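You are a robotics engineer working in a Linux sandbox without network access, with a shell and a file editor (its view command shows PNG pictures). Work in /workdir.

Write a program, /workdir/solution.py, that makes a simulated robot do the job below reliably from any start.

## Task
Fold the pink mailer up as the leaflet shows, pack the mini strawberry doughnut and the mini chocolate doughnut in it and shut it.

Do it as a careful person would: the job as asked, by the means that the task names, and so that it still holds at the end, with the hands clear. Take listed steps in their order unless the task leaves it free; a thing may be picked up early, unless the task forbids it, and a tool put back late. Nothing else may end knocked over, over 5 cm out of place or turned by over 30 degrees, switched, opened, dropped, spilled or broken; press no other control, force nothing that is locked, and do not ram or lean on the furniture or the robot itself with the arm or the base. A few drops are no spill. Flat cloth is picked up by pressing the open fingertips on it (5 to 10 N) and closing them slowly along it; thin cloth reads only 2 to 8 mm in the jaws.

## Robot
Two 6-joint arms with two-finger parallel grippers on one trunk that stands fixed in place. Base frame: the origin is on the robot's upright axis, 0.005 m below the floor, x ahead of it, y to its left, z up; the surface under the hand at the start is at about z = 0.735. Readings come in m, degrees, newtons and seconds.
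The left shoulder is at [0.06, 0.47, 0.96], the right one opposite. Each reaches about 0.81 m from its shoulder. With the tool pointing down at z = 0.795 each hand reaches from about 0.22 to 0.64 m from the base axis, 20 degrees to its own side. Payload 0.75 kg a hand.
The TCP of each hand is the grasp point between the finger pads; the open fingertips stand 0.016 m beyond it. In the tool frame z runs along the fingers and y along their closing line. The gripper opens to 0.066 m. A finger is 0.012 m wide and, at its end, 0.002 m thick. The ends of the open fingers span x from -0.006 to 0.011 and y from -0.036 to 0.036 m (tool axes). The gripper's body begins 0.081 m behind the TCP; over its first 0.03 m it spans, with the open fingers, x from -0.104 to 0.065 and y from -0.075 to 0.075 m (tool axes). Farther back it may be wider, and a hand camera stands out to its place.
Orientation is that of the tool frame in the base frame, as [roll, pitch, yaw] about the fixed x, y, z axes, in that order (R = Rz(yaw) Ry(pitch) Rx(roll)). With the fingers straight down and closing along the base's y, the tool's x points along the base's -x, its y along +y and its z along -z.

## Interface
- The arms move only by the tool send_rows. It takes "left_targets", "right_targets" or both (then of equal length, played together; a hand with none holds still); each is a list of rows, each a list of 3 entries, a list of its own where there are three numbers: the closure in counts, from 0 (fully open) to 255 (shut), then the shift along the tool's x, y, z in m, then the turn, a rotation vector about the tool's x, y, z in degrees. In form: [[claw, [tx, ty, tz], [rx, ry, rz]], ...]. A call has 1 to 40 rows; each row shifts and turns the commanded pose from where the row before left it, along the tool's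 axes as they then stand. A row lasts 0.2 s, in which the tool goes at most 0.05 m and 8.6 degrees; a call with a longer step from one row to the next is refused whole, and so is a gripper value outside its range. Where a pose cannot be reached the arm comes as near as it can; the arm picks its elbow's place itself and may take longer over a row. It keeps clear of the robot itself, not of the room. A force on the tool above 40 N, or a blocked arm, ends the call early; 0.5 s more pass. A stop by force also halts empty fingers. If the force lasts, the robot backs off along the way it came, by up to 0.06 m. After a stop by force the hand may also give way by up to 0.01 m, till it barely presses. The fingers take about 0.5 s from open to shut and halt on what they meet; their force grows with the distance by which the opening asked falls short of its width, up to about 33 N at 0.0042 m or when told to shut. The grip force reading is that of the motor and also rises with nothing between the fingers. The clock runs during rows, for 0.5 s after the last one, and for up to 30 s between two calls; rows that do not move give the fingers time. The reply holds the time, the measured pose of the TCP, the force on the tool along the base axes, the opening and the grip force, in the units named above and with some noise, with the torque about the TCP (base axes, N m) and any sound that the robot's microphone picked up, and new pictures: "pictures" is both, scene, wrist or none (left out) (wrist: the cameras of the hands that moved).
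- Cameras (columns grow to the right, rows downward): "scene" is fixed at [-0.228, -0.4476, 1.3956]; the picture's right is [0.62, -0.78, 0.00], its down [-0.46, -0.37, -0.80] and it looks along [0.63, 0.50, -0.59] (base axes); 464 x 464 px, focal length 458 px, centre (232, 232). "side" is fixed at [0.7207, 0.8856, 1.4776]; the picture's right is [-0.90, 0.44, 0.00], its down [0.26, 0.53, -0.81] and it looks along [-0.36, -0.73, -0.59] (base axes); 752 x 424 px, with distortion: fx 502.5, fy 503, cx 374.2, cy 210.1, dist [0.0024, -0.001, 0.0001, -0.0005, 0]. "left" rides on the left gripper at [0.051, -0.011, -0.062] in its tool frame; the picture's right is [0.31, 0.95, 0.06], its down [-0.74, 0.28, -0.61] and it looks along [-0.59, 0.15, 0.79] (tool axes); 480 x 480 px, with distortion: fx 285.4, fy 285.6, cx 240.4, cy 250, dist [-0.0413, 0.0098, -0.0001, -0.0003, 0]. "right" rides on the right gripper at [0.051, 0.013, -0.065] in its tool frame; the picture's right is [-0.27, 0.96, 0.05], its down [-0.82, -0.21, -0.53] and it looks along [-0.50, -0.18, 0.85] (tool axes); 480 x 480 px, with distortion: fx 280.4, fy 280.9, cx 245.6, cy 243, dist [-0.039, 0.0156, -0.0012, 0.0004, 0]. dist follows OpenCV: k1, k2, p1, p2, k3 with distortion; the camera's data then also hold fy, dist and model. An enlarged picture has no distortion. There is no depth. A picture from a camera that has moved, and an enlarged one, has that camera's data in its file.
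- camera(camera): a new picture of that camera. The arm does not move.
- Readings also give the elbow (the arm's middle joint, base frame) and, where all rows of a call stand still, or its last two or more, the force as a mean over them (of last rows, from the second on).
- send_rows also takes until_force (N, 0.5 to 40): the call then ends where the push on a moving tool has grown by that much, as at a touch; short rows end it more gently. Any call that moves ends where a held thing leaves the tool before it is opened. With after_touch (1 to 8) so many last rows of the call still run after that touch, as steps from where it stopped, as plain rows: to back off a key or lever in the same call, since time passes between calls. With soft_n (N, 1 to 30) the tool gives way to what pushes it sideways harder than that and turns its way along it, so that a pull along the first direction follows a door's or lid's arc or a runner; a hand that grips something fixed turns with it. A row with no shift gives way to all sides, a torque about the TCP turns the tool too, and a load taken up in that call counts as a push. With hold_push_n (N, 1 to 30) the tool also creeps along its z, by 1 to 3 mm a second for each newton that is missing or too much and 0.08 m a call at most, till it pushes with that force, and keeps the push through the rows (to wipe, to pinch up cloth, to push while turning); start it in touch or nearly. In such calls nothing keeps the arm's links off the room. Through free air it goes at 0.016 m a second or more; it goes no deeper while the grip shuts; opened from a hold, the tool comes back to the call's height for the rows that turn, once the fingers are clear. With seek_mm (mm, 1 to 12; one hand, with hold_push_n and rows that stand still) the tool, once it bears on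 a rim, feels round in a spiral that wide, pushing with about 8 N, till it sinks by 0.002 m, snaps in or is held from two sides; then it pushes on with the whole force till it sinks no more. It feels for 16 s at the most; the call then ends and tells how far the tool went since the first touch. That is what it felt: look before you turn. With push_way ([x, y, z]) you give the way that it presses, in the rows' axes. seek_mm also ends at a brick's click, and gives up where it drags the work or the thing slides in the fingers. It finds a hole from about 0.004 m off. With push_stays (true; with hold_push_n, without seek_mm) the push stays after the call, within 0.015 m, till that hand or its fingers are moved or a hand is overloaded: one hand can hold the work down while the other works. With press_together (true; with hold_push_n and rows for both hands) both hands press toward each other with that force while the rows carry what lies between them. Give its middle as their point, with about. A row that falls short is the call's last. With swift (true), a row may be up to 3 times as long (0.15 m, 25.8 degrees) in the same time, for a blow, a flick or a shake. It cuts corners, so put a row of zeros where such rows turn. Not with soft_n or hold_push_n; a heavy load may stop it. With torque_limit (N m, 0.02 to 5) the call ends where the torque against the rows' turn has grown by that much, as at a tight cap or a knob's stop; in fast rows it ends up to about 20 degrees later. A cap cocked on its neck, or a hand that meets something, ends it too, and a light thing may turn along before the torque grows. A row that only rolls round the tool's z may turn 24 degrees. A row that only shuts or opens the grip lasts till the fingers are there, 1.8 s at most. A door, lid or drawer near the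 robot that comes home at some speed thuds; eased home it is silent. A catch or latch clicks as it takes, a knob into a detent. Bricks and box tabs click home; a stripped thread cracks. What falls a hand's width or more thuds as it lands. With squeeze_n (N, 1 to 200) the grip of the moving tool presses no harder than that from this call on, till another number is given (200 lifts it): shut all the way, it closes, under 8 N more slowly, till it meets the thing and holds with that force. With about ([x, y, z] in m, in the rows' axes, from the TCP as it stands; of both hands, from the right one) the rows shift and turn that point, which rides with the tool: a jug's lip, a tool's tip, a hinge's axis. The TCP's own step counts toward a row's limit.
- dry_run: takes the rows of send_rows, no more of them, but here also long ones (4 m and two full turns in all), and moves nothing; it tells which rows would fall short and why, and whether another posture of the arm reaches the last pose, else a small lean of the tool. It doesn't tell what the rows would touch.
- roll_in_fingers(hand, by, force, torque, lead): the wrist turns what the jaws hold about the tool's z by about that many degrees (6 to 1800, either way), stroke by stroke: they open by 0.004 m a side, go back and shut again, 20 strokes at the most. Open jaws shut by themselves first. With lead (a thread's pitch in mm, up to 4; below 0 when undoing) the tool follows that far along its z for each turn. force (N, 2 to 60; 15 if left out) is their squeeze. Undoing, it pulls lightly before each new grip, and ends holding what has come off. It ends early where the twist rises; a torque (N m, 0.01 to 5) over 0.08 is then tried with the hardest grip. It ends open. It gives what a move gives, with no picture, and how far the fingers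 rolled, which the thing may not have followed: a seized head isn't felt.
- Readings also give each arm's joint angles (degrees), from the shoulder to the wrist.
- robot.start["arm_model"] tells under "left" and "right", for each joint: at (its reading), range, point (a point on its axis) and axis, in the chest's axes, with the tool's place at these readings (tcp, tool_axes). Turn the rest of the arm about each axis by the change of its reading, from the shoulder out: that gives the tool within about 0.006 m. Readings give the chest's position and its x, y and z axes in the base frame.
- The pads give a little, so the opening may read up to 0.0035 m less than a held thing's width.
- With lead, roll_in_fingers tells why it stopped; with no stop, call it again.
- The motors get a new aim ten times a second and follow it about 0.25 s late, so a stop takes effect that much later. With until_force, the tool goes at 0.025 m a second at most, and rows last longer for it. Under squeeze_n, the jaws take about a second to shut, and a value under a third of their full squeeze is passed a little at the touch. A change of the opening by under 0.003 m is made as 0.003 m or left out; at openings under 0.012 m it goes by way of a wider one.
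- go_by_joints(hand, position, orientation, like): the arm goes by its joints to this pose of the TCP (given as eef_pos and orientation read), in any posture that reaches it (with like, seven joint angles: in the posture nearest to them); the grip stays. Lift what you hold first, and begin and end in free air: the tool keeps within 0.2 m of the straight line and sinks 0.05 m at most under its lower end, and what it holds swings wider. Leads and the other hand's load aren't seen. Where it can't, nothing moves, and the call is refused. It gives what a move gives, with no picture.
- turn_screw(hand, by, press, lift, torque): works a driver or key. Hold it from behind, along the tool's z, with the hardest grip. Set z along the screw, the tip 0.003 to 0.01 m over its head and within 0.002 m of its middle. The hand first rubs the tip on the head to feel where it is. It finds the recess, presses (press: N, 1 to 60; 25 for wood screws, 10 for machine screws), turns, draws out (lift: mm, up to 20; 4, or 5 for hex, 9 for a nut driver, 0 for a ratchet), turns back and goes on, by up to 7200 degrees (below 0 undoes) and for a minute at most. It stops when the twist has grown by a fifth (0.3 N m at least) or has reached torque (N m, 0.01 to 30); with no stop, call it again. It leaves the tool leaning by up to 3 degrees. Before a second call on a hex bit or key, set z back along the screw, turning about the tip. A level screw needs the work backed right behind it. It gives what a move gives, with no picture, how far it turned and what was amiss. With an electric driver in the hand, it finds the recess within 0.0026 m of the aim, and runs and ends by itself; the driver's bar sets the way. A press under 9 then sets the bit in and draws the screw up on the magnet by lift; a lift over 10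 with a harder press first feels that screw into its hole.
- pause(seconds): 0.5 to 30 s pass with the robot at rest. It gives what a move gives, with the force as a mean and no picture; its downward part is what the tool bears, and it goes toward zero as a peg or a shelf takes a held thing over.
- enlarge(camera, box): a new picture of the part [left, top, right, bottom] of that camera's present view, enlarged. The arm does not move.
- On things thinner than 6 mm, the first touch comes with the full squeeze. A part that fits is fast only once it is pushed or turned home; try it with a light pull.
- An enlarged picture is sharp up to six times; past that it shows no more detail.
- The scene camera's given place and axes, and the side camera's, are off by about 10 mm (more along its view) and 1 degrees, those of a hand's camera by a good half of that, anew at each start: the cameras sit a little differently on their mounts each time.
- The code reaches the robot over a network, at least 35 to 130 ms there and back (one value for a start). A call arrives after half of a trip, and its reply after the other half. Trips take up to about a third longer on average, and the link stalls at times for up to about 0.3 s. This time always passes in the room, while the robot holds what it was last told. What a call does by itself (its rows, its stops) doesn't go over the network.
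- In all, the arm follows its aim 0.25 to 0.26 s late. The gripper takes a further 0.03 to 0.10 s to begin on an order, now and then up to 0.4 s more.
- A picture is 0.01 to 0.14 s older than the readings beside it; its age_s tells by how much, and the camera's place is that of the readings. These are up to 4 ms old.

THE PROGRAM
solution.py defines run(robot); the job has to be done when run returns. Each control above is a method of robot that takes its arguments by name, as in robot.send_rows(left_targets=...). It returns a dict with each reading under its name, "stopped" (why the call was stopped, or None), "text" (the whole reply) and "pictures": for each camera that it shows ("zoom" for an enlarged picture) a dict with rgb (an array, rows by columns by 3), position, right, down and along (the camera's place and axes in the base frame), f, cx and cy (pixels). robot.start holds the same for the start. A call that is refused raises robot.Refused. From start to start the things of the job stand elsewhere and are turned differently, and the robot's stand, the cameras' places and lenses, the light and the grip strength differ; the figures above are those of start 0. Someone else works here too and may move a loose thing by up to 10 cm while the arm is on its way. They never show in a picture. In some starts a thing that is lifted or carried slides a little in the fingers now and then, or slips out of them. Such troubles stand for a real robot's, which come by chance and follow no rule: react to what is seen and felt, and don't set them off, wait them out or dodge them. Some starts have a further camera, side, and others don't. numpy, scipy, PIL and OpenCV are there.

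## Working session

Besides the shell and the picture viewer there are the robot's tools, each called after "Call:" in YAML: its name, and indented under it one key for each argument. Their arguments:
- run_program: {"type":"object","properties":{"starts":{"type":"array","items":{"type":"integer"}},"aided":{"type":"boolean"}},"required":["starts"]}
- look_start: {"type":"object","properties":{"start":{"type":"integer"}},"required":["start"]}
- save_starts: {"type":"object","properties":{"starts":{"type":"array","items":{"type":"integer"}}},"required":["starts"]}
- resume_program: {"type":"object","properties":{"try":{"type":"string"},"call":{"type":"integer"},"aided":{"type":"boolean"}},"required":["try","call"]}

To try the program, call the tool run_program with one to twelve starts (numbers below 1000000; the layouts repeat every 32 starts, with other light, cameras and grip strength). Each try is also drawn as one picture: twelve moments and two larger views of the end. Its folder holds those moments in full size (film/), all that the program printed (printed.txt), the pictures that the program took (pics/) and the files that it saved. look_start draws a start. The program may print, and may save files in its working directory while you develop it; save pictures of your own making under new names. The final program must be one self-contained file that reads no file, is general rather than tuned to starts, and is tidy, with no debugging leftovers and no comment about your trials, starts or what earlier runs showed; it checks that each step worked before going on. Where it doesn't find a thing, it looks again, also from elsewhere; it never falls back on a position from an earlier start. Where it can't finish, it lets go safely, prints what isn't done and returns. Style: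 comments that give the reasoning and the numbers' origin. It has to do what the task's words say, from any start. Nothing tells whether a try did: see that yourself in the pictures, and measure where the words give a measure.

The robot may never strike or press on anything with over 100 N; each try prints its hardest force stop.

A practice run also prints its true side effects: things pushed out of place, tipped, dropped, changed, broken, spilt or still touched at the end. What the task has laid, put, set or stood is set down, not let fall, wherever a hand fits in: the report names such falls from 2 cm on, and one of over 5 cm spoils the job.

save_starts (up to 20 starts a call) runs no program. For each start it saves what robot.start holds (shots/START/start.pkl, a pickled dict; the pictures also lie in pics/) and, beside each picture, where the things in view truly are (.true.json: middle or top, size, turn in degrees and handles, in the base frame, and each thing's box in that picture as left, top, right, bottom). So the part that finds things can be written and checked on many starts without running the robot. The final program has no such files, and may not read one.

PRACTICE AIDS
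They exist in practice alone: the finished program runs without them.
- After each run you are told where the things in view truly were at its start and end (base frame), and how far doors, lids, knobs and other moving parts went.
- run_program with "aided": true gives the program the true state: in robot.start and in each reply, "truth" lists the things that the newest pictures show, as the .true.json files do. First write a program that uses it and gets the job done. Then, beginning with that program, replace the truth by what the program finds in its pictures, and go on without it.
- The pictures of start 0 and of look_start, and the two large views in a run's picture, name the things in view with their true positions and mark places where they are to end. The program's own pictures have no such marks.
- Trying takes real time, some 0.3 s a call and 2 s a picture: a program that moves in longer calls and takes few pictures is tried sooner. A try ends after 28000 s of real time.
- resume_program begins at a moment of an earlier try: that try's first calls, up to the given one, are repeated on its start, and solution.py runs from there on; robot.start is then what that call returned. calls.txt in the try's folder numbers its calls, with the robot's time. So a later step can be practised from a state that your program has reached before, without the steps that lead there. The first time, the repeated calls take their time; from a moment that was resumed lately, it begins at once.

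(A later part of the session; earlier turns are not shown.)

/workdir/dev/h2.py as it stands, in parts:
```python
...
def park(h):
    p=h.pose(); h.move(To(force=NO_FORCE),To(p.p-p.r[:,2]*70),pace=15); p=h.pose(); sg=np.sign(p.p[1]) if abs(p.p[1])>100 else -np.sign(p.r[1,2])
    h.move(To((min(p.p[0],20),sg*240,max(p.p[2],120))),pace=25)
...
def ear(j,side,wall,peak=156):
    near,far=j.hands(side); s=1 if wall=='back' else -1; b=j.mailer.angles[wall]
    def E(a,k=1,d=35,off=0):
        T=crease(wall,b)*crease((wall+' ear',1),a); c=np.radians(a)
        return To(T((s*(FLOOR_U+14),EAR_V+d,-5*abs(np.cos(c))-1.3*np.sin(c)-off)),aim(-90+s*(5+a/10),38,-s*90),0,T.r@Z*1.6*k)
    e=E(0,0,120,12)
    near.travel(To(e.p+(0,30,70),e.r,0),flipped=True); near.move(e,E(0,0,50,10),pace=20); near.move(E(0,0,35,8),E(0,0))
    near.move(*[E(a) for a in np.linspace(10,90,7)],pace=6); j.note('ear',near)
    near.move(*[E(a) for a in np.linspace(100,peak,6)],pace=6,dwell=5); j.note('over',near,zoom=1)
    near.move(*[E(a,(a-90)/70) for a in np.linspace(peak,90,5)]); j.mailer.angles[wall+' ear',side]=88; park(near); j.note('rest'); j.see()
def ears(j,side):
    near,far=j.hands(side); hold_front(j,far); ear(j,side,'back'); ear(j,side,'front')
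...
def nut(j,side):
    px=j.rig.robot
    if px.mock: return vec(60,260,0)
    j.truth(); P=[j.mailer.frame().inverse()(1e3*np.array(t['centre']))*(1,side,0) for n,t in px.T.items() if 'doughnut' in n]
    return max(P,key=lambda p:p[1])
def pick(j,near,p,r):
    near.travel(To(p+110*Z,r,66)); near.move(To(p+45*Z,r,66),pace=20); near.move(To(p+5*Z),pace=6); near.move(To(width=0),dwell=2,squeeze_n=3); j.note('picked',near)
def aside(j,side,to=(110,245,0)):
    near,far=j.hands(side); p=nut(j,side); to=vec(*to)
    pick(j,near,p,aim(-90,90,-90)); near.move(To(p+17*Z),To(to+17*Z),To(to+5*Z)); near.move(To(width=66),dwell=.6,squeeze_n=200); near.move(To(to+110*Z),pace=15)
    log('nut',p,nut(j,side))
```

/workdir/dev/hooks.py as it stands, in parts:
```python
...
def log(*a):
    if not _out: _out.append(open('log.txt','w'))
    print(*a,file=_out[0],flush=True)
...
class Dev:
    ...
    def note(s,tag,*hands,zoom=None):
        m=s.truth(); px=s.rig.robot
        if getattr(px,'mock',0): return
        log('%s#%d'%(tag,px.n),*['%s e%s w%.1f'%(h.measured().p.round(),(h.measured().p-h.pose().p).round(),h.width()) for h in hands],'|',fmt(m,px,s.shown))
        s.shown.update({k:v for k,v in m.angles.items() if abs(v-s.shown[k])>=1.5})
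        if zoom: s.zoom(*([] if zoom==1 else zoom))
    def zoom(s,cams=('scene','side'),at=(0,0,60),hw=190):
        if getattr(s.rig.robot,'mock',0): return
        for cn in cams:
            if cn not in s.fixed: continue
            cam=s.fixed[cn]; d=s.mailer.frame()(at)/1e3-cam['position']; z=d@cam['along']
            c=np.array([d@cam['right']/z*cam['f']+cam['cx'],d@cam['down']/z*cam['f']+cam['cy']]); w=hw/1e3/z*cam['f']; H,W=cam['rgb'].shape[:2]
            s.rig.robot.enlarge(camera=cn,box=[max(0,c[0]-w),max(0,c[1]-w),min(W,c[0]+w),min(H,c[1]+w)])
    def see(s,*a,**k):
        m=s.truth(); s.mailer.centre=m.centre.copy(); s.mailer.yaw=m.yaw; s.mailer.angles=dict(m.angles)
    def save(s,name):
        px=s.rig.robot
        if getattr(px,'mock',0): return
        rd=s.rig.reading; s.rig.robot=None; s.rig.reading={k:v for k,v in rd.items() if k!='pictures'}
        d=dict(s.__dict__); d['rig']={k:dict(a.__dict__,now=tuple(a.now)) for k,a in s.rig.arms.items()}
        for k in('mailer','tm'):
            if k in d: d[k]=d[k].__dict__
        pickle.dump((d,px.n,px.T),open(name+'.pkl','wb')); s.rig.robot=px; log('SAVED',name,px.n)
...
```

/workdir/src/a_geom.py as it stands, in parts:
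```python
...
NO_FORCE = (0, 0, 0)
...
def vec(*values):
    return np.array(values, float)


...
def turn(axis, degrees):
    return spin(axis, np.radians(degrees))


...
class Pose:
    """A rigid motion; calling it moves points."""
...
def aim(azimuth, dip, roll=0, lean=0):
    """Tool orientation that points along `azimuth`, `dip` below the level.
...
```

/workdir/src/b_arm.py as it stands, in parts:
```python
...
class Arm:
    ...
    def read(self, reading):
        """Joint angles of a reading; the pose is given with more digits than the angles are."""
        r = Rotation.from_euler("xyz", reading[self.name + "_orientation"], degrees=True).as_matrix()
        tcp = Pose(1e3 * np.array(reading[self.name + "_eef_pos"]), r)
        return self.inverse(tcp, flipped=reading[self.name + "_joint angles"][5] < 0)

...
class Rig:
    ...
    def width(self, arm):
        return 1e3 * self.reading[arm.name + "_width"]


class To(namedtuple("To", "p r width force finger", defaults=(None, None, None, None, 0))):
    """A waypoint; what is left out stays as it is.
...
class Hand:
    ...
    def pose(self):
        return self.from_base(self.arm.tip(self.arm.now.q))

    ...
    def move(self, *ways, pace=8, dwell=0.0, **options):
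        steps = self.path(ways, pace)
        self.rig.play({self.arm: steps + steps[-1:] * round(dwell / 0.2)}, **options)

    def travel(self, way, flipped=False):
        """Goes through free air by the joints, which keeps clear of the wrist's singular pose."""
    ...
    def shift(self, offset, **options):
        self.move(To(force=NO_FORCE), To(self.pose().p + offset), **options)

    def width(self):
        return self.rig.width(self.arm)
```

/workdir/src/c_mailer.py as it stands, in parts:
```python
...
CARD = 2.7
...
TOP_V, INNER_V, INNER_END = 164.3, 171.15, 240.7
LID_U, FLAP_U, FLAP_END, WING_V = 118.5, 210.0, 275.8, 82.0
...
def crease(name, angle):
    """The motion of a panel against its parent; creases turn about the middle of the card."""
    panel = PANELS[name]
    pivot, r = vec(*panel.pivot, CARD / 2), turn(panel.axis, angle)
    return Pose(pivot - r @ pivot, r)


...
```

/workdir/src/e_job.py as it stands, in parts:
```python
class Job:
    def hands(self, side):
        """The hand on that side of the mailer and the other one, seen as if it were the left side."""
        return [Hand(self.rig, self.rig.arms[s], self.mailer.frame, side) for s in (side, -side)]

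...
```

Call:
resume_program:
  try: "043_start12"
  call: 196
  aided: true

```text
start 12: the program ran to its end; ended at 360 s after 27 calls; force stops 0; side effects: gift front is still touched; picture: runs/044_start12/film.png
truly, at the start (base frame, m): pink mailer middle [0.35, -0.019, 0.722], turned -85.0 degrees; mini strawberry doughnut middle [0.432, 0.297, 0.735], turned 90.0 degrees; pink mailer inside top [0.354, -0.019, 0.723], turned -85.0 degrees; mini chocolate doughnut middle [0.451, -0.253, 0.735], turned 1.0 degrees; pink mailer right outer wall middle [0.36, -0.148, 0.722], turned to -0.0 degrees (shut 90.0, open 0.0); pink mailer right front ear middle [0.278, -0.136, 0.722], turned to -0.0 degrees (shut 90.0, open 0.0); pink mailer right wall top middle [0.363, -0.186, 0.722], turned to -0.0 degrees (shut 90.0, open 0.0); pink mailer right inner wall middle [0.366, -0.224, 0.722], turned to -0.0 degrees (shut 90.0, open 0.0); pink mailer left inner wall middle [0.333, 0.186, 0.722], turned to -0.0 degrees (shut 90.0, open 0.0); pink mailer left wall top middle [0.336, 0.148, 0.722], turned to -0.0 degrees (shut 90.0, open 0.0); pink mailer right back ear middle [0.44, -0.123, 0.722], turned to 0.0 degrees (shut 90.0, open 0.0); pink mailer left outer wall middle [0.339, 0.11, 0.722], turned to -0.0 degrees (shut 90.0, open 0.0); pink mailer front wall middle [0.267, -0.026, 0.722], turned to -0.0 degrees (shut 90.0, open 0.0); pink mailer left front ear middle [0.26, 0.085, 0.722], turned to -0.0 degrees (shut 90.0, open 0.0); pink mailer left back ear middle [0.422, 0.098, 0.722], turned to 0.0 degrees (shut 90.0, open 0.0); pink mailer back wall middle [0.433, -0.012, 0.722], turned to -0.0 degrees (shut 90.0, open 0.0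)
truly, at the end (base frame, m): pink mailer middle [0.384, -0.007, 0.722], turned -91.0 degrees; mini strawberry doughnut middle [0.502, 0.236, 0.735], turned 22.0 degrees; pink mailer inside top [0.388, -0.007, 0.723], turned -91.0 degrees; mini chocolate doughnut middle [0.451, -0.253, 0.735], turned 1.0 degrees; pink mailer left inner wall middle [0.385, 0.097, 0.793], turned to 78.2 degrees (shut 90.0, open 0.0); pink mailer front wall middle [0.336, -0.006, 0.757], turned to 89.2 degrees (shut 90.0, open 0.0); pink mailer right front ear middle [0.334, -0.117, 0.756], turned to -1.1 degrees (shut 90.0, open 0.0); pink mailer left front ear middle [0.358, 0.084, 0.756], turned to 88.6 degrees (shut 90.0, open 0.0); pink mailer left wall top middle [0.386, 0.131, 0.781], turned to 35.7 degrees (shut 90.0, open 0.0); pink mailer left outer wall middle [0.386, 0.109, 0.75], turned to 51.6 degrees (shut 90.0, open 0.0); pink mailer left back ear middle [0.427, 0.082, 0.761], turned to 89.9 degrees (shut 90.0, open 0.0); pink mailer right outer wall middle [0.382, -0.136, 0.722], turned to 0.3 degrees (shut 90.0, open 0.0); pink mailer left lid wing middle [0.477, 0.1, 0.829], turned to 1.1 degrees (shut 90.0, open 0.0); pink mailer back wall middle [0.445, -0.008, 0.755], turned to 67.2 degrees (shut 90.0, open 0.0); pink mailer right back ear middle [0.443, -0.118, 0.753], turned to -1.1 degrees (shut 90.0, open 0.0); pink mailer right wall top middle [0.382, -0.175, 0.722], turned to 0.1 degrees (shut 90.0, open 0.0)
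truly, parts that move: pink mailer right outer wall turns from 90 (shut) to 0 (open) degrees: -0 at the start, -0 to 0.4 on the way, 0.3 at the end; pink mailer right front ear turns from 90 (shut) to 0 (open) degrees: -0 at the start, -1.1 to -0 on the way, -1.1 at the end; pink mailer right wall top turns from 90 (shut) to 0 (open) degrees: -0 at the start, -0 to 0.1 on the way, 0.1 at the end; pink mailer right inner wall turns from 90 (shut) to 0 (open) degrees: -0 at the start, -0 to -0 on the way, -0 at the end; pink mailer left inner wall turns from 90 (shut) to 0 (open) degrees: -0 at the start, -0.2 to 141 on the way, 78.2 at the end; pink mailer left wall top turns from 90 (shut) to 0 (open) degrees: -0 at the start, -0.5 to 63.1 on the way, 35.7 at the end; pink mailer right back ear turns from 90 (shut) to 0 (open) degrees: 0 at the start, -1.2 to 0 on the way, -1.1 at the end; pink mailer left outer wall turns from 90 (shut) to 0 (open) degrees: -0 at the start, -0 to 90.4 on the way, 51.6 at the end
```

```bash
cd /workdir && dev/last 2 600
```

```text
/workdir/runs/044_start12
sq#200 [1 90 24] e[1 -0 2] w8.4 | (385.2 -7.7 -1.8) 
down#203 [0 90 22] e[0 -0 6] w8.4 | (384.6 -7.5 -1.6) Lt=61 Li=118
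loose#206 [1 90 15] e[1 0 -1] w14.6 | (384.6 -7.6 -1.6) Lt=57 Li=120
sq#209 [1 90 15] e[1 -0 -1] w8.4 | (384.8 -7.6 -1.7) Lt=59
down#212 [0 89 12] e[0 -0 2] w8.4 | (384.6 -7.7 -1.6) Lt=63 Li=117
loose#215 [1 89 9] e[1 -1 -1] w13.7 | (385.3 -7.9 -1.5) Lt=58 Li=120
SAVED down 215
open#218 [3 89 10] e[3 -1 -0] w39.5 | (385.4 -7.9 -1.6) Lt=50 Li=116
out#221 [-29 87 94] e[-0 -0 -2] w39.5 | (383.9 -6.8 -0.7) Lfe=89 Lo=52 Lt=36 Li=78
```

```bash
cd /workdir
cat > dev/h3.py <<'E'
Tin=lambda o,t,i:crease(('outer',1),o)*crease(('top',1),t)*crease(('inner',1),i)
def roll(j,side,lean=18):
    near,far=j.hands(side); r=aim(-90,48,-90)
    near.travel(To((-10,262,110),r,0)); near.move(To((-10,258,20)),pace=20)
    held=far.pose(); T=Pose((0,-93,6),turn(X,5))*Pose((0,93,0))*held
    far.move(To(force=NO_FORCE),To(T.p,T.r),pace=3); j.note('tilt',far)
    near.move(To((-10,255,4)),To((-10,218,4)))
    far.move(To(held.p,held.r),To(force=(0,0,-10)),pace=3); j.note('down',far)
    def S(o,t,s,el,w=0,f=0):
        tt=min(.85*t,105); T=Tin(o,tt,t-tt)
        return To(T((0,INNER_V+s,-1)),aim(-90,el,-90,lean*(o>50)),w,T.r@Z*f,-1)
    near.move(S(20,10,42,35),S(45,14,40,25),S(70,16,40,20,66,1)); j.note('up',near)
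    near.move(S(90,20,40,20,66,1),S(90,45,40,25,66,2)); j.note('up',near)
    near.move(S(90,70,40,35,66,2),S(90,95,40,45,64,2)); j.note('up',near)
    near.move(S(90,112,42,55,58,2),S(90,130,46,68,50,2),pace=4); j.note('up',near)
    near.move(S(90,145,52,82,44,2),S(90,156,60,92,38,2),pace=4); j.note('up',near,zoom=1); j.save('rolled')
def pinch(j,side,lean=18):
    near,far=j.hands(side)
    near.move(To((0,95,12),aim(-90,92,-90,lean),34,NO_FORCE,1),pace=3); j.note('deep',near)
    for w in (24,16,9): near.move(To((0,95,13),width=w,finger=1),dwell=.6); j.note('close',near)
    near.move(To(width=0),dwell=3); j.note('pinch',near); j.save('pinched')
    near.move(To(width=16),dwell=1); j.note('open',near)
    near.move(To(width=40),dwell=1); j.note('open',near,zoom=1)
def exp(j):
    roll(j,1); pinch(j,1)
E
(cat dev/h2.py dev/h3.py; echo "def run(robot): dev_run(exp,robot,12,'043_start12/aside')") | dev/mk
```

```text
!! roll:632 left singular 10 
```

Call:
resume_program:
  try: "043_start12"
  call: 156
  aided: true

```text
start 12: the program ran to its end; ended at 336 s after 54 calls; force stops 0; side effects: gift front is still touched; picture: runs/045_start12/film.png
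truly, at the start (base frame, m): pink mailer middle [0.35, -0.019, 0.722], turned -85.0 degrees; mini strawberry doughnut middle [0.432, 0.297, 0.735], turned 90.0 degrees; pink mailer inside top [0.354, -0.019, 0.723], turned -85.0 degrees; mini chocolate doughnut middle [0.451, -0.253, 0.735], turned 1.0 degrees; pink mailer right outer wall middle [0.36, -0.148, 0.722], turned to -0.0 degrees (shut 90.0, open 0.0); pink mailer right front ear middle [0.278, -0.136, 0.722], turned to -0.0 degrees (shut 90.0, open 0.0); pink mailer right wall top middle [0.363, -0.186, 0.722], turned to -0.0 degrees (shut 90.0, open 0.0); pink mailer right inner wall middle [0.366, -0.224, 0.722], turned to -0.0 degrees (shut 90.0, open 0.0); pink mailer left inner wall middle [0.333, 0.186, 0.722], turned to -0.0 degrees (shut 90.0, open 0.0); pink mailer left wall top middle [0.336, 0.148, 0.722], turned to -0.0 degrees (shut 90.0, open 0.0); pink mailer right back ear middle [0.44, -0.123, 0.722], turned to 0.0 degrees (shut 90.0, open 0.0); pink mailer left outer wall middle [0.339, 0.11, 0.722], turned to -0.0 degrees (shut 90.0, open 0.0); pink mailer front wall middle [0.267, -0.026, 0.722], turned to -0.0 degrees (shut 90.0, open 0.0); pink mailer left front ear middle [0.26, 0.085, 0.722], turned to -0.0 degrees (shut 90.0, open 0.0); pink mailer left back ear middle [0.422, 0.098, 0.722], turned to 0.0 degrees (shut 90.0, open 0.0); pink mailer back wall middle [0.433, -0.012, 0.722], turned to -0.0 degrees (shut 90.0, open 0.0)
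truly, at the end (base frame, m): pink mailer middle [0.387, -0.008, 0.722], turned -92.0 degrees; mini strawberry doughnut middle [0.502, 0.236, 0.735], turned 22.0 degrees; pink mailer inside top [0.391, -0.008, 0.724], turned -92.0 degrees; mini chocolate doughnut middle [0.451, -0.253, 0.735], turned 1.0 degrees; pink mailer left outer wall middle [0.389, 0.085, 0.758], turned to 89.9 degrees (shut 90.0, open 0.0); pink mailer left inner wall middle [0.389, 0.078, 0.761], turned to 109.1 degrees (shut 90.0, open 0.0); pink mailer left front ear middle [0.362, 0.083, 0.757], turned to 89.4 degrees (shut 90.0, open 0.0); pink mailer left wall top middle [0.389, 0.082, 0.795], turned to 69.6 degrees (shut 90.0, open 0.0); pink mailer left back ear middle [0.43, 0.081, 0.762], turned to 89.5 degrees (shut 90.0, open 0.0); pink mailer front wall middle [0.338, -0.007, 0.757], turned to 88.3 degrees (shut 90.0, open 0.0); pink mailer right front ear middle [0.335, -0.117, 0.756], turned to -1.1 degrees (shut 90.0, open 0.0); pink mailer right outer wall middle [0.383, -0.137, 0.722], turned to 0.4 degrees (shut 90.0, open 0.0); pink mailer back wall middle [0.448, -0.01, 0.755], turned to 67.8 degrees (shut 90.0, open 0.0); pink mailer left lid wing middle [0.48, 0.097, 0.83], turned to 1.1 degrees (shut 90.0, open 0.0); pink mailer right back ear middle [0.444, -0.121, 0.753], turned to -1.1 degrees (shut 90.0, open 0.0); pink mailer right wall top middle [0.382, -0.176, 0.722], turned to 1.1 degrees (shut 90.0, open 0.0)
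truly, parts that move: pink mailer right outer wall turns from 90 (shut) to 0 (open) degrees: -0 at the start, -0 to 2.8 on the way, 0.4 at the end; pink mailer right front ear turns from 90 (shut) to 0 (open) degrees: -0 at the start, -1.1 to -0 on the way, -1.1 at the end; pink mailer right wall top turns from 90 (shut) to 0 (open) degrees: -0 at the start, -0 to 1.2 on the way, 1.1 at the end; pink mailer right inner wall turns from 90 (shut) to 0 (open) degrees: -0 at the start, -0 to -0 on the way, -0 at the end; pink mailer left inner wall turns from 90 (shut) to 0 (open) degrees: -0 at the start, -0.2 to 109.2 on the way, 109.1 at the end; pink mailer left wall top turns from 90 (shut) to 0 (open) degrees: -0 at the start, -0 to 99.8 on the way, 69.6 at the end; pink mailer right back ear turns from 90 (shut) to 0 (open) degrees: 0 at the start, -1.2 to 0 on the way, -1.1 at the end; pink mailer left outer wall turns from 90 (shut) to 0 (open) degrees: -0 at the start, -0 to 90.5 on the way, 89.9 at the end
```

```bash
cd /workdir && dev/last 2 600
```

```text
/workdir/runs/045_start12
tilt#162 [-48 -51 63] e[0 1 -0] w2.2 | (386.1 -6.2 -2.2) tilt6 Ro=3
down#166 [-46 -50 52] e[3 -3 -1] w2.2 | (388.1 -9.8 -2.8) Lo=3 Lt=12 Li=12 Ro=0
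up#169 [9 134 85] e[-0 -0 -1] w66.1 | (388.3 -9.6 -2.8) Lo=70 Lt=7 Li=6
up#172 [9 77 77] e[-0 0 -2] w66.1 | (388.3 -9.6 -2.8) Lo=90 Lt=31 Li=13
up#175 [7 70 49] e[0 1 -1] w66.1 | (388.3 -9.6 -2.8) Lt=86 Li=11
!! roll:632 left singular 10 
up#178 [4 74 33] e[1 1 -1] w50.4 | (388.3 -9.6 -2.8) Lt=100 Li=36
up#181 [2 81 19] e[3 2 1] w38.1 | (388.3 -9.4 -2.8) Lfe=94 Li=61
SAVED rolled 183
deep#186 [3 76 14] e[3 -2 2] w35.0 | (388.3 -9.3 -2.8) 
 >>#187 stopped in row 5 (left hand): the held thing left the tool; the commanded pose is now the measured one
close#191 [3 82 14] e[3 -1 1] w24.4 | (387.9 -9.1 -2.6) Lfe=89 Lt=82 Li=87
 >>#192 stopped in row 3 (left hand): the held thing left the tool; the commanded pose is now the measured one
close#196 [2 87 12] e[1 -0 -0] w16.5 | (387.5 -8.9 -2.2) Lt=70 Li=107
close#199 [0 88 13] e[0 -2 0] w9.2 | (386.9 -8.1 -1.8) Lt=71 Li=109
pinch#202 [-0 88 13] e[-0 -2 0] w8.1 | (386.6 -8.0 -1.6) 
SAVED pinched 202
open#205 [1 90 13] e[1 -1 0] w16.2 | (386.6 -8.0 -1.6) Lt=70
open#208 [2 91 13] e[2 1 0] w40.3 | (386.6 -8.0 -1.6) 
```

```bash
cd /workdir && cat >> dev/h3.py <<'E'
def seat(j,side):
    near,far=j.hands(side)
    near.shift(-near.pose().r[:,2]*85); j.note('out')
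    near.travel(To((-8,76,100),aim(-90,32,-90,12),0)); near.move(To((-8,74,75)),pace=5)
    for f in (6,12,20): near.move(To(force=(0,0,-f)),dwell=1+3*(f>19)); j.note('press',near,zoom=f==20)
    near.shift((0,10,20)); park(near); j.note('seated'); j.see()
E
cat > dev/x.py <<'E'
def exp(j):
    near,far=j.hands(1)
    seat(j,1); j.save('seated')
    far.move(To(force=NO_FORCE),To(width=40),dwell=.6); park(far); j.note('free',zoom=1); j.see(); j.save('left')
E
(cat dev/h2.py dev/h3.py dev/x.py; echo "def run(robot): dev_run(exp,robot,12,'045_start12/pinched')") | sed 's/^    seat(j,1); j.save/    near.move(To(width=30),dwell=.6); seat(j,1); j.save/' | dev/mk
```

```text
(no output)
```

Call:
resume_program:
  try: "045_start12"
  call: 202
  aided: true

```text
start 12: the program ran to its end; ended at 369 s after 30 calls; force stops 0; side effects: none; picture: runs/046_start12/film.png
truly, at the start (base frame, m): pink mailer middle [0.35, -0.019, 0.722], turned -85.0 degrees; mini strawberry doughnut middle [0.432, 0.297, 0.735], turned 90.0 degrees; pink mailer inside top [0.354, -0.019, 0.723], turned -85.0 degrees; mini chocolate doughnut middle [0.451, -0.253, 0.735], turned 1.0 degrees; pink mailer right outer wall middle [0.36, -0.148, 0.722], turned to -0.0 degrees (shut 90.0, open 0.0); pink mailer right front ear middle [0.278, -0.136, 0.722], turned to -0.0 degrees (shut 90.0, open 0.0); pink mailer right wall top middle [0.363, -0.186, 0.722], turned to -0.0 degrees (shut 90.0, open 0.0); pink mailer right inner wall middle [0.366, -0.224, 0.722], turned to -0.0 degrees (shut 90.0, open 0.0); pink mailer left inner wall middle [0.333, 0.186, 0.722], turned to -0.0 degrees (shut 90.0, open 0.0); pink mailer left wall top middle [0.336, 0.148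, 0.722], turned to -0.0 degrees (shut 90.0, open 0.0); pink mailer right back ear middle [0.44, -0.123, 0.722], turned to 0.0 degrees (shut 90.0, open 0.0); pink mailer left outer wall middle [0.339, 0.11, 0.722], turned to -0.0 degrees (shut 90.0, open 0.0); pink mailer front wall middle [0.267, -0.026, 0.722], turned to -0.0 degrees (shut 90.0, open 0.0); pink mailer left front ear middle [0.26, 0.085, 0.722], turned to -0.0 degrees (shut 90.0, open 0.0); pink mailer left back ear middle [0.422, 0.098, 0.722], turned to 0.0 degrees (shut 90.0, open 0.0); pink mailer back wall middle [0.433, -0.012, 0.722], turned to -0.0 degrees (shut 90.0, open 0.0)
truly, at the end (base frame, m): pink mailer middle [0.388, -0.008, 0.722], turned -93.0 degrees; mini strawberry doughnut middle [0.502, 0.236, 0.735], turned 22.0 degrees; pink mailer inside top [0.392, -0.008, 0.723], turned -93.0 degrees; mini chocolate doughnut middle [0.451, -0.253, 0.735], turned 1.0 degrees; pink mailer right inner wall middle [0.379, -0.214, 0.724], turned to 0.9 degrees (shut 90.0, open 0.0); pink mailer right wall top middle [0.381, -0.176, 0.722], turned to 1.1 degrees (shut 90.0, open 0.0); pink mailer right front ear middle [0.335, -0.117, 0.756], turned to -1.1 degrees (shut 90.0, open 0.0); pink mailer left wall top middle [0.392, 0.082, 0.794], turned to 69.9 degrees (shut 90.0, open 0.0); pink mailer left lid wing middle [0.483, 0.096, 0.829], turned to 1.1 degrees (shut 90.0, open 0.0); pink mailer right outer wall middle [0.383, -0.137, 0.722], turned to 0.3 degrees (shut 90.0, open 0.0); pink mailer left outer wall middle [0.392, 0.085, 0.758], turned to 89.7 degrees (shut 90.0, open 0.0); pink mailer left front ear middle [0.365, 0.083, 0.756], turned to 89.4 degrees (shut 90.0, open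 0.0); pink mailer right lid wing middle [0.474, -0.12, 0.829], turned to 0.0 degrees (shut 90.0, open 0.0); pink mailer left inner wall middle [0.392, 0.077, 0.761], turned to 106.6 degrees (shut 90.0, open 0.0); pink mailer left back ear middle [0.433, 0.08, 0.761], turned to 89.8 degrees (shut 90.0, open 0.0); pink mailer right back ear middle [0.444, -0.121, 0.753], turned to -1.1 degrees (shut 90.0, open 0.0)
truly, parts that move: pink mailer right outer wall turns from 90 (shut) to 0 (open) degrees: -0 at the start, -0 to 2.8 on the way, 0.3 at the end; pink mailer right front ear turns from 90 (shut) to 0 (open) degrees: -0 at the start, -1.1 to -0 on the way, -1.1 at the end; pink mailer right wall top turns from 90 (shut) to 0 (open) degrees: -0 at the start, -0 to 1.2 on the way, 1.1 at the end; pink mailer right inner wall turns from 90 (shut) to 0 (open) degrees: -0 at the start, -0 to 0.9 on the way, 0.9 at the end; pink mailer left inner wall turns from 90 (shut) to 0 (open) degrees: -0 at the start, -0.2 to 109.2 on the way, 106.6 at the end; pink mailer left wall top turns from 90 (shut) to 0 (open) degrees: -0 at the start, -0 to 99.8 on the way, 69.9 at the end; pink mailer right back ear turns from 90 (shut) to 0 (open) degrees: 0 at the start, -1.2 to 0 on the way, -1.1 at the end; pink mailer left outer wall turns from 90 (shut) to 0 (open) degrees: -0 at the start, -0 to 90.5 on the way, 89.7 at the end
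```

```bash
cd /workdir && dev/last 2 600
```

```text
/workdir/runs/046_start12
out#206 | (386.4 -8.0 -1.5) Lt=70
press#212 [-6 74 77] e[2 -0 2] w0.0 | (387.0 -8.5 -1.9) 
press#215 [-6 74 76] e[2 -0 1] w0.0 | (386.8 -8.5 -1.9) 
press#218 [-7 74 76] e[1 0 1] w0.0 | (386.6 -8.4 -1.6) Lt=71 Li=107
seated#225 | (387.3 -8.8 -1.8) 
SAVED seated 225
free#230 | (388.1 -8.1 -2.5) 
SAVED left 232
```

```bash
cd /workdir && sed -i 's/>=1\.5/>=.9/g' dev/hooks.py && cat > dev/x.py <<'E'
def exp(j):
    near,far=j.hands(1)
    near.move(To(force=(0,0,-12)),dwell=1); j.note('down',near)
    near.move(To(force=(0,0,-22)),dwell=1); j.note('down',near)
    near.move(To(force=(0,0,-8)))
    for d in(98,104,110): near.move(To(r=aim(-90,d,-90,18)),dwell=1); j.note('tilt',near)
    near.move(To(r=aim(-90,92,-90,18),width=12),dwell=1); j.note('untilt',near)
    near.move(To(width=30,force=NO_FORCE),dwell=.6); seat(j,1); j.save('seated')
E
(cat dev/h2.py dev/h3.py dev/x.py; echo "def run(robot): dev_run(exp,robot,12,'045_start12/pinched')") | dev/mk
```

```text
!! exp:654 left hands 3 body/brk
```

Call:
resume_program:
  try: "045_start12"
  call: 202
  aided: true

```text
start 12: the program ran to its end; ended at 381 s after 44 calls; force stops 0; side effects: gift front is still touched; picture: runs/047_start12/film.png
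truly, at the start (base frame, m): pink mailer middle [0.35, -0.019, 0.722], turned -85.0 degrees; mini strawberry doughnut middle [0.432, 0.297, 0.735], turned 90.0 degrees; pink mailer inside top [0.354, -0.019, 0.723], turned -85.0 degrees; mini chocolate doughnut middle [0.451, -0.253, 0.735], turned 1.0 degrees; pink mailer right outer wall middle [0.36, -0.148, 0.722], turned to -0.0 degrees (shut 90.0, open 0.0); pink mailer right front ear middle [0.278, -0.136, 0.722], turned to -0.0 degrees (shut 90.0, open 0.0); pink mailer right wall top middle [0.363, -0.186, 0.722], turned to -0.0 degrees (shut 90.0, open 0.0); pink mailer right inner wall middle [0.366, -0.224, 0.722], turned to -0.0 degrees (shut 90.0, open 0.0); pink mailer left inner wall middle [0.333, 0.186, 0.722], turned to -0.0 degrees (shut 90.0, open 0.0); pink mailer left wall top middle [0.336, 0.148, 0.722], turned to -0.0 degrees (shut 90.0, open 0.0); pink mailer right back ear middle [0.44, -0.123, 0.722], turned to 0.0 degrees (shut 90.0, open 0.0); pink mailer left outer wall middle [0.339, 0.11, 0.722], turned to -0.0 degrees (shut 90.0, open 0.0); pink mailer front wall middle [0.267, -0.026, 0.722], turned to -0.0 degrees (shut 90.0, open 0.0); pink mailer left front ear middle [0.26, 0.085, 0.722], turned to -0.0 degrees (shut 90.0, open 0.0); pink mailer left back ear middle [0.422, 0.098, 0.722], turned to 0.0 degrees (shut 90.0, open 0.0); pink mailer back wall middle [0.433, -0.012, 0.722], turned to -0.0 degrees (shut 90.0, open 0.0)
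truly, at the end (base frame, m): pink mailer middle [0.383, -0.007, 0.722], turned -90.0 degrees; mini strawberry doughnut middle [0.502, 0.236, 0.735], turned 22.0 degrees; pink mailer inside top [0.387, -0.007, 0.723], turned -90.0 degrees; mini chocolate doughnut middle [0.456, -0.254, 0.735], turned -1.0 degrees; pink mailer front wall middle [0.335, -0.007, 0.757], turned to 88.7 degrees (shut 90.0, open 0.0); pink mailer right front ear middle [0.334, -0.117, 0.756], turned to -1.1 degrees (shut 90.0, open 0.0); pink mailer right outer wall middle [0.382, -0.136, 0.722], turned to 0.1 degrees (shut 90.0, open 0.0); pink mailer back wall middle [0.444, -0.007, 0.755], turned to 67.8 degrees (shut 90.0, open 0.0); pink mailer right back ear middle [0.443, -0.118, 0.753], turned to -1.1 degrees (shut 90.0, open 0.0); pink mailer right wall top middle [0.382, -0.175, 0.722], turned to 0.6 degrees (shut 90.0, open 0.0); pink mailer left front ear middle [0.357, 0.083, 0.756], turned to 89.4 degrees (shut 90.0, open 0.0); pink mailer left inner wall middle [0.384, 0.079, 0.758], turned to 84.9 degrees (shut 90.0, open 0.0); pink mailer left wall top middle [0.384, 0.083, 0.793], turned to 94.5 degrees (shut 90.0, open 0.0); pink mailer right lid wing middle [0.474, -0.115, 0.829], turned to 0.0 degrees (shut 90.0, open 0.0); pink mailer lid middle [0.475, -0.008, 0.83], turned to 0.1 degrees (shut 90.0, open 0.0); pink mailer left outer wall middle [0.384, 0.087, 0.758], turned to 89.6 degrees (shut 90.0, open 0.0)
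truly, parts that move: pink mailer right outer wall turns from 90 (shut) to 0 (open) degrees: -0 at the start, -0 to 0.4 on the way, 0.1 at the end; pink mailer right front ear turns from 90 (shut) to 0 (open) degrees: -0 at the start, -1.1 to -0 on the way, -1.1 at the end; pink mailer right wall top turns from 90 (shut) to 0 (open) degrees: -0 at the start, -0 to 1.1 on the way, 0.6 at the end; pink mailer right inner wall turns from 90 (shut) to 0 (open) degrees: -0 at the start, -0 to -0 on the way, -0 at the end; pink mailer left inner wall turns from 90 (shut) to 0 (open) degrees: -0 at the start, -0 to 109 on the way, 84.9 at the end; pink mailer left wall top turns from 90 (shut) to 0 (open) degrees: -0 at the start, -0 to 95.3 on the way, 94.5 at the end; pink mailer right back ear turns from 90 (shut) to 0 (open) degrees: 0 at the start, -1.1 to 0 on the way, -1.1 at the end; pink mailer left outer wall turns from 90 (shut) to 0 (open) degrees: -0 at the start, -0 to 90.4 on the way, 89.6 at the end
```

```bash
cd /workdir && dev/last 2 600
```

```text
/workdir/runs/047_start12
down#205 [-1 89 12] e[-1 -2 -1] w8.1 | (386.2 -8.0 -1.2) Lw=1 Rfe=-1 Rbe=-1 Rt=1
down#208 [-3 89 12] e[-3 -2 -0] w8.1 | (385.3 -7.2 -1.1) 
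tilt#212 [-3 89 12] e[-3 -1 -1] w9.8 | (385.9 -7.7 -0.7) front=89 Lt=78 Li=102
 >>#213 heard: click
tilt#215 [-1 92 12] e[-1 1 -1] w16.5 | (387.2 -8.5 -0.5) Lt=81 Li=99
!! exp:654 left hands 3 body/brk
tilt#218 [-1 93 11] e[-1 3 -2] w24.6 | (388.9 -9.8 -0.0) Lt=83 Li=98
 >>#219 stopped in row 5 (left hand): the held thing left the tool; the commanded pose is now the measured one
untilt#223 [-5 91 6] e[-5 1 -7] w13.2 | (383.7 -6.9 -0.1) 
out#227 | (383.9 -6.9 -0.4) Lo=90 Li=97
press#233 [-8 73 75] e[0 -1 -0] w0.0 | (383.8 -7.1 -0.6) Lt=86 Li=94
press#236 [-8 73 74] e[0 -1 -1] w0.0 | (383.6 -7.1 -0.3) Lt=93 Li=86
press#239 [-8 73 73] e[-0 -1 -2] w0.0 | (383.5 -6.9 -0.2) Lt=95 Li=84
seated#246 | (383.4 -6.9 -0.3) 
SAVED seated 246
```

```bash
cd /workdir
python3 - <<'E'
s=open('/workdir/dev/h3.py').read()
a=s.index('def pinch'); b=s.index('def seat')
s=s[:a]+'''def pinch(j,side,lean=18):
    near,far=j.hands(side)
    near.move(To((0,95,12),aim(-90,92,-90,lean),34,NO_FORCE,1),pace=3)
    near.move(*[To((0,95,13),width=w,finger=1) for w in (28,24,20,16,12,9)],dwell=.4)
    near.move(To(width=0),dwell=1); j.note('pinch',near)
    near.move(To(r=aim(-90,104,-90,lean),force=(0,0,-6)),dwell=1); j.note('tilt',near)
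    near.move(To(r=aim(-90,92,-90,lean),width=26,force=NO_FORCE),dwell=.6)
def seat(j,side):
    near,far=j.hands(side)
    near.shift(-near.pose().r[:,2]*85); j.note('out'); j.mailer.angles.update({(k,side):90 for k in('outer','top','inner')})
    near.travel(To((-8,76,100),aim(-90,32,-90,12),0)); near.move(To((-8,74,75)),pace=5)
    near.move(To(force=(0,0,-12)),dwell=3); j.note('press',near)
    near.shift((0,10,20)); park(near); j.note('seated'); j.see()
def unhold(j,far):
    far.move(To(force=NO_FORCE),To(width=40),dwell=.6); park(far); j.note('free'); j.see()
'''
open('/workdir/dev/h3.py','w').write(s)
s=open('/workdir/dev/h2.py').read()
s=s.replace("aim(-90+s*(5+a/10),38,-s*90)","aim(-90+s*(5+a/10),38,-s*90)").replace("e=E(0,0,120,12)","e=E(0,0,70,12)").replace("e.p+(0,30,70)","e.p+(0,70,70)")
s=s.replace("    near,far=j.hands(side); p=nut(j,side); to=vec(*to)\n","    near,far=j.hands(side); p=nut(j,side); to=vec(*to)\n")
open('/workdir/dev/h2.py','w').write(s)
E
cat > dev/x.py <<'E'
def exp(j):
    near,far=j.hands(1); unhold(j,far)
    aside(j,-1,(125,255,0)); ears(j,-1); j.save('ears2'); j.hands(-1)[0].travel(To((0,260,130),aim(-90,60,-90))); roll(j,-1); pinch(j,-1); seat(j,-1); j.save('seated2')
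    unhold(j,j.hands(-1)[1]); j.zoom(); j.save('box')
E
sed -i 's/>=\.9/>=1.5/g' dev/hooks.py; sed -i "s/,zoom=1)/)/" dev/h2.py dev/h3.py
(cat dev/h2.py dev/h3.py dev/x.py; echo "def run(robot): dev_run(exp,robot,12,'047_start12/seated')") | dev/mk
```

```text
nut [ 60. 260.   0.] [ 60. 260.   0.]
!! roll:632 right singular 10 
```

Call:
resume_program:
  try: "047_start12"
  call: 246
  aided: true

```text
start 12: the program ran to its end; ended at 561 s after 111 calls; force stops 0; side effects: none; picture: runs/048_start12/film.png
truly, at the start (base frame, m): pink mailer middle [0.35, -0.019, 0.722], turned -85.0 degrees; mini strawberry doughnut middle [0.432, 0.297, 0.735], turned 90.0 degrees; pink mailer inside top [0.354, -0.019, 0.723], turned -85.0 degrees; mini chocolate doughnut middle [0.451, -0.253, 0.735], turned 1.0 degrees; pink mailer right outer wall middle [0.36, -0.148, 0.722], turned to -0.0 degrees (shut 90.0, open 0.0); pink mailer right front ear middle [0.278, -0.136, 0.722], turned to -0.0 degrees (shut 90.0, open 0.0); pink mailer right wall top middle [0.363, -0.186, 0.722], turned to -0.0 degrees (shut 90.0, open 0.0); pink mailer right inner wall middle [0.366, -0.224, 0.722], turned to -0.0 degrees (shut 90.0, open 0.0); pink mailer left inner wall middle [0.333, 0.186, 0.722], turned to -0.0 degrees (shut 90.0, open 0.0); pink mailer left wall top middle [0.336, 0.148, 0.722], turned to -0.0 degrees (shut 90.0, open 0.0); pink mailer right back ear middle [0.44, -0.123, 0.722], turned to 0.0 degrees (shut 90.0, open 0.0); pink mailer left outer wall middle [0.339, 0.11, 0.722], turned to -0.0 degrees (shut 90.0, open 0.0); pink mailer front wall middle [0.267, -0.026, 0.722], turned to -0.0 degrees (shut 90.0, open 0.0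); pink mailer left front ear middle [0.26, 0.085, 0.722], turned to -0.0 degrees (shut 90.0, open 0.0); pink mailer left back ear middle [0.422, 0.098, 0.722], turned to 0.0 degrees (shut 90.0, open 0.0); pink mailer back wall middle [0.433, -0.012, 0.722], turned to -0.0 degrees (shut 90.0, open 0.0)
truly, at the end (base frame, m): pink mailer middle [0.386, -0.002, 0.722], turned -92.0 degrees; mini strawberry doughnut middle [0.502, 0.236, 0.735], turned 22.0 degrees; mini chocolate doughnut middle [0.505, -0.262, 0.735], turned -1.0 degrees; pink mailer right wall top middle [0.383, -0.092, 0.793], turned to 94.8 degrees (shut 90.0, open 0.0); pink mailer left wall top middle [0.39, 0.088, 0.793], turned to 94.4 degrees (shut 90.0, open 0.0); pink mailer right lid wing middle [0.474, -0.113, 0.829], turned to 0.0 degrees (shut 90.0, open 0.0); pink mailer left front ear middle [0.362, 0.089, 0.756], turned to 89.4 degrees (shut 90.0, open 0.0); pink mailer left outer wall middle [0.39, 0.091, 0.758], turned to 89.6 degrees (shut 90.0, open 0.0); pink mailer right outer wall middle [0.383, -0.096, 0.758], turned to 89.6 degrees (shut 90.0, open 0.0); pink mailer right front ear middle [0.356, -0.091, 0.756], turned to 89.4 degrees (shut 90.0, open 0.0); pink mailer left inner wall middle [0.39, 0.084, 0.758], turned to 85.0 degrees (shut 90.0, open 0.0); pink mailer right inner wall middle [0.383, -0.089, 0.758], turned to 84.6 degrees (shut 90.0, open 0.0); pink mailer right back ear middle [0.424, -0.094, 0.761], turned to 89.6 degrees (shut 90.0, open 0.0); pink mailer left lid wing middle [0.481, 0.102, 0.829], turned to 1.0 degrees (shut 90.0, open 0.0); pink mailer left back ear middle [0.431, 0.086, 0.761], turned to 89.6 degrees (shut 90.0, open 0.0); pink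 mailer front wall middle [0.338, 0.0, 0.757], turned to 88.8 degrees (shut 90.0, open 0.0)
truly, parts that move: pink mailer right outer wall turns from 90 (shut) to 0 (open) degrees: -0 at the start, -0 to 90.5 on the way, 89.6 at the end; pink mailer right front ear turns from 90 (shut) to 0 (open) degrees: -0 at the start, -1.1 to 163.2 on the way, 89.4 at the end; pink mailer right wall top turns from 90 (shut) to 0 (open) degrees: -0 at the start, -0.1 to 99.7 on the way, 94.8 at the end; pink mailer right inner wall turns from 90 (shut) to 0 (open) degrees: -0 at the start, -0 to 108.7 on the way, 84.6 at the end; pink mailer left inner wall turns from 90 (shut) to 0 (open) degrees: -0 at the start, -0 to 109 on the way, 85 at the end; pink mailer left wall top turns from 90 (shut) to 0 (open) degrees: -0 at the start, -0 to 95.3 on the way, 94.4 at the end; pink mailer right back ear turns from 90 (shut) to 0 (open) degrees: 0 at the start, -1.1 to 158.9 on the way, 89.6 at the end; pink mailer left outer wall turns from 90 (shut) to 0 (open) degrees: -0 at the start, -0 to 90.4 on the way, 89.6 at the end
```

```bash
cd /workdir && dev/last 2 500
```

```text
/workdir/runs/048_start12
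free#251 | (384.9 -4.7 -1.3) 
picked#258 [78 247 6] e[1 -1 1] w50.7 | (384.9 -4.7 -1.3) 
nut [76.7 247.6 0] [125.9 254.5 0]
held#272 [-50 -48 54] e[-1 0 1] w2.2 | (383.5 -3.4 -1.6) tilt2 
ear#278 [21 92 27] e[0 -1 -1] w0.0 | (381.6 -3.9 -2.1) tilt3 front=90 Rbe=94
over#281 [36 61 22] e[2 1 -0] w0.0 | (383.2 -2.9 -1.8) tilt1 front=88 Rbe=159
rest#286 | (383.0 -3.0 -1.9) tilt1 
ear#293 [-13 92 16] e[-0 -1 0] w0.0 | (386.1 -0.7 0.4) tilt2 Rfe=90 Rbe=93
over#296 [-32 60 14] e[-4 -0 -2] w0.0 | (384.4 -1.8 -0.9) tilt1 Rfe=163
rest#301 | (384.2 -1.8 -1.0) tilt1 Rfe=96
SAVED ears2 301
tilt#308 [-47 -50 62] e[1 0 -1] w2.2 | (386.2 -1.3 -1.1) tilt5 
down#312 [-44 -48 54] e[4 -3 0] w2.2 | (388.4 1.0 -1.0) Ro=4 Rt=12 Ri=11
up#315 [10 134 85] e[1 -1 -1] w66.1 | (388.0 0.6 -0.9) tilt1 Ro=70 Rt=7 Ri=6
up#318 [9 78 77] e[-1 1 -3] w65.8 | (387.9 0.6 -0.9) tilt1 Ro=90 Rt=32 Ri=13
up#321 [9 71 50] e[2 2 -1] w66.1 | (388.4 0.6 -0.9) Rfe=98 Rt=85
!! roll:632 right singular 9 
up#324 [3 75 34] e[0 2 -0] w50.4 | (388.4 0.3 -0.9) Rfe=95 Rt=100 Ri=35
up#327 [2 81 19] e[2 2 1] w37.8 | (388.4 0.2 -1.0) Ri=61
SAVED rolled 327
pinch#332 [2 88 15] e[2 -3 2] w8.4 | (388.6 0.0 -1.0) Rfe=90 Rbe=90 Rt=72 Ri=109
 >>#333 heard: click
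tilt#335 [-1 93 13] e[-1 2 -0] w18.5 | (387.7 -1.0 -2.1) Rt=81 Ri=99
out#339 | (387.3 -0.9 -2.0) tilt1 
press#345 [-9 74 74] e[-1 0 -1] w0.0 | (386.4 -1.9 -2.2) tilt1 Rt=94 Ri=85
seated#350 | (386.3 -2.0 -2.3) tilt2 
SAVED seated2 350
free#355 | (386.4 -2.1 -2.2) 
SAVED box 357
```

View /workdir/pics/m.png

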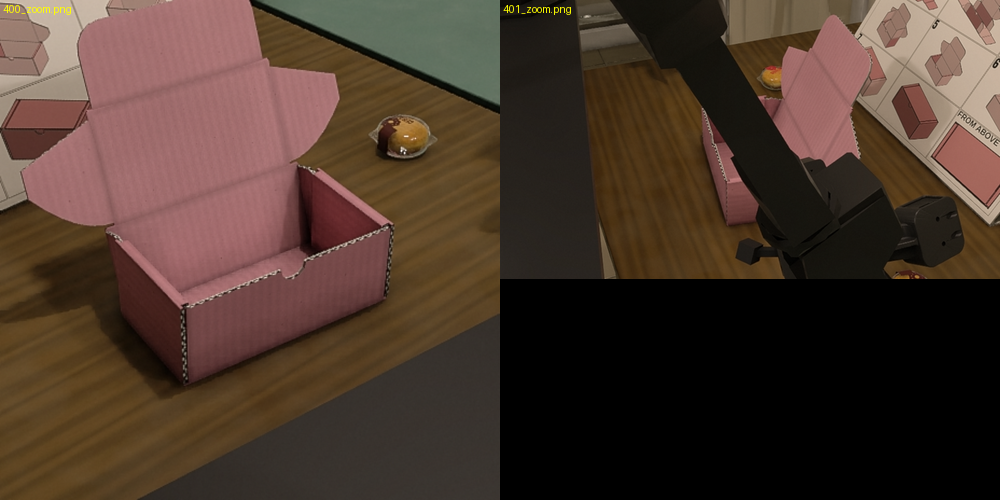

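```bash
cd /workdir
cat > dev/h4.py <<'E'
def pack(j,side,v,dip):
    near,far=j.hands(side); p=nut(j,side); r=aim(-90,90,-90,10)
    pick(j,near,p,r); near.move(To(p+85*Z),pace=10); r2=aim(-90,dip,-90,10); q=vec(3,v,0)
    near.move(To((5,110,88)),To(q+88*Z,r2),pace=12); near.move(To(q+(CARD+5+(90-dip)*.35)*Z),pace=5); j.note('in',near)
    near.move(To(width=min(66,near.width()+8)),dwell=.6,squeeze_n=200); near.shift(-r2[:,2]*90); near.move(To((0,240,130),r),pace=25); log('nut',nut(j,side))
def Tlid(b,l=0): return crease('back',b)*crease('lid',l)
def hold_lid(j,far):
    T=Tlid(j.mailer.angles['back'],j.mailer.angles['lid']); r=T.r@aim(90+50,0,90); p=T((197,-60,CARD/2))
    far.travel(To(p-r[:,2]*140,r,40),flipped=True); far.move(To(p),pace=12); far.move(To(width=0),dwell=.8); far.move(To(force=-3*Z)); j.note('lid held',far)
def wing(j,side,peak=156):
    near,far=j.hands(side); hold_lid(j,far); j.see(); L=Tlid(j.mailer.angles['back'],j.mailer.angles['lid'])
    def E(a,k=1,d=42,off=0):
        T=L*crease(('wing',1),a); c=np.radians(a)
        return To(T((168,WING_V+d,-5*abs(np.cos(c))-1.3*np.sin(c)-off)),aim(-85+a/10,15,-90),0,T.r@Z*1.7*k)
    near.travel(E(0,0,130,14)); near.move(E(0,0,70,12),pace=20); near.move(E(0,0,42,10),E(0,0))
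    near.move(*[E(a) for a in np.linspace(10,90,7)],pace=6); j.note('wing',near)
    near.move(*[E(a) for a in np.linspace(100,peak,6)],pace=6,dwell=5); j.note('over',near)
    near.move(*[E(a,(a-90)/70) for a in np.linspace(peak,90,5)]); j.mailer.angles['wing',side]=90; park(near)
    unhold(j,far)
def shut(j,side):
    near,far=j.hands(side); b0=j.mailer.angles['back']; l0=j.mailer.angles['lid']
    r=aim(90,28,180); far.travel(To((0,-150,110),r,55)); far.move(To((0,-90,95))); far.move(To((0,-89,78.5)),To(force=(0,0,-12)),pace=3); j.note('strip',far); j.see()
    def F(b,l,f,w=0,v=67):
        T=Tlid(b,l)*crease('flap',f); return To(T((FLAP_U+24,v,CARD/2)),T.r@aim(-90,0,90),w)
    near.travel(F(b0,l0,0,40,170)); near.move(F(b0,l0,0,40),pace=12); near.move(F(b0,l0,0),dwell=.8); j.note('flap',near)
    near.move(*[F(b0,l0,f) for f in np.linspace(10,98,8)]); j.note('folded',near); j.mailer.angles.update(back=0)
    near.move(*[F(68,l,98) for l in np.linspace(l0+8,45,5)]); j.note('lid',near)
    near.move(*[F(68,l,98) for l in np.linspace(52,76,4)],pace=5); j.note('lid',near,zoom=1)
    near.move(F(68,86,97),F(74,86,96),F(82,81,97),pace=4); j.note('in',near,zoom=1); j.save('tucked')
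    p=near.pose(); near.move(To(p.p+(-4,0,0),width=12),dwell=.6); j.note('open',near); near.shift((0,70,0)); j.note('out'); j.see()
    def P(b,l,off=0,f=0): 
        T=Tlid(b,l); return To(T((FLAP_U-14,0,-3-off)),aim(-90,55,-90),0,(0,0,-f))
    b,l=j.mailer.angles['back'] or 82,j.mailer.angles['lid'] or 75
    near.travel(To((-20,150,150),aim(-90,55,-90),0)); near.move(P(b,l,35),pace=20); near.move(P(b,l),P(88,88,0,2),P(91,92,0,5),pace=4,dwell=5); j.note('pressed',near)
    near.shift((0,0,40)); park(near); j.note('up'); far.shift((0,-10,20)); park(far); j.note('end',zoom=1)
E
cat > dev/x.py <<'E'
def exp(j):
    pack(j,1,-40,77); pack(j,-1,-27,87); j.zoom(); j.save('packed')
    wing(j,1); wing(j,-1); j.save('wings'); shut(j,1)
E
(cat dev/h[234].py dev/x.py; echo "def run(robot): dev_run(exp,robot,12,'048_start12/box')") | dev/mk
```

```text
nut [ 60. 260.   0.]
nut [ 60. 260.   0.]
```

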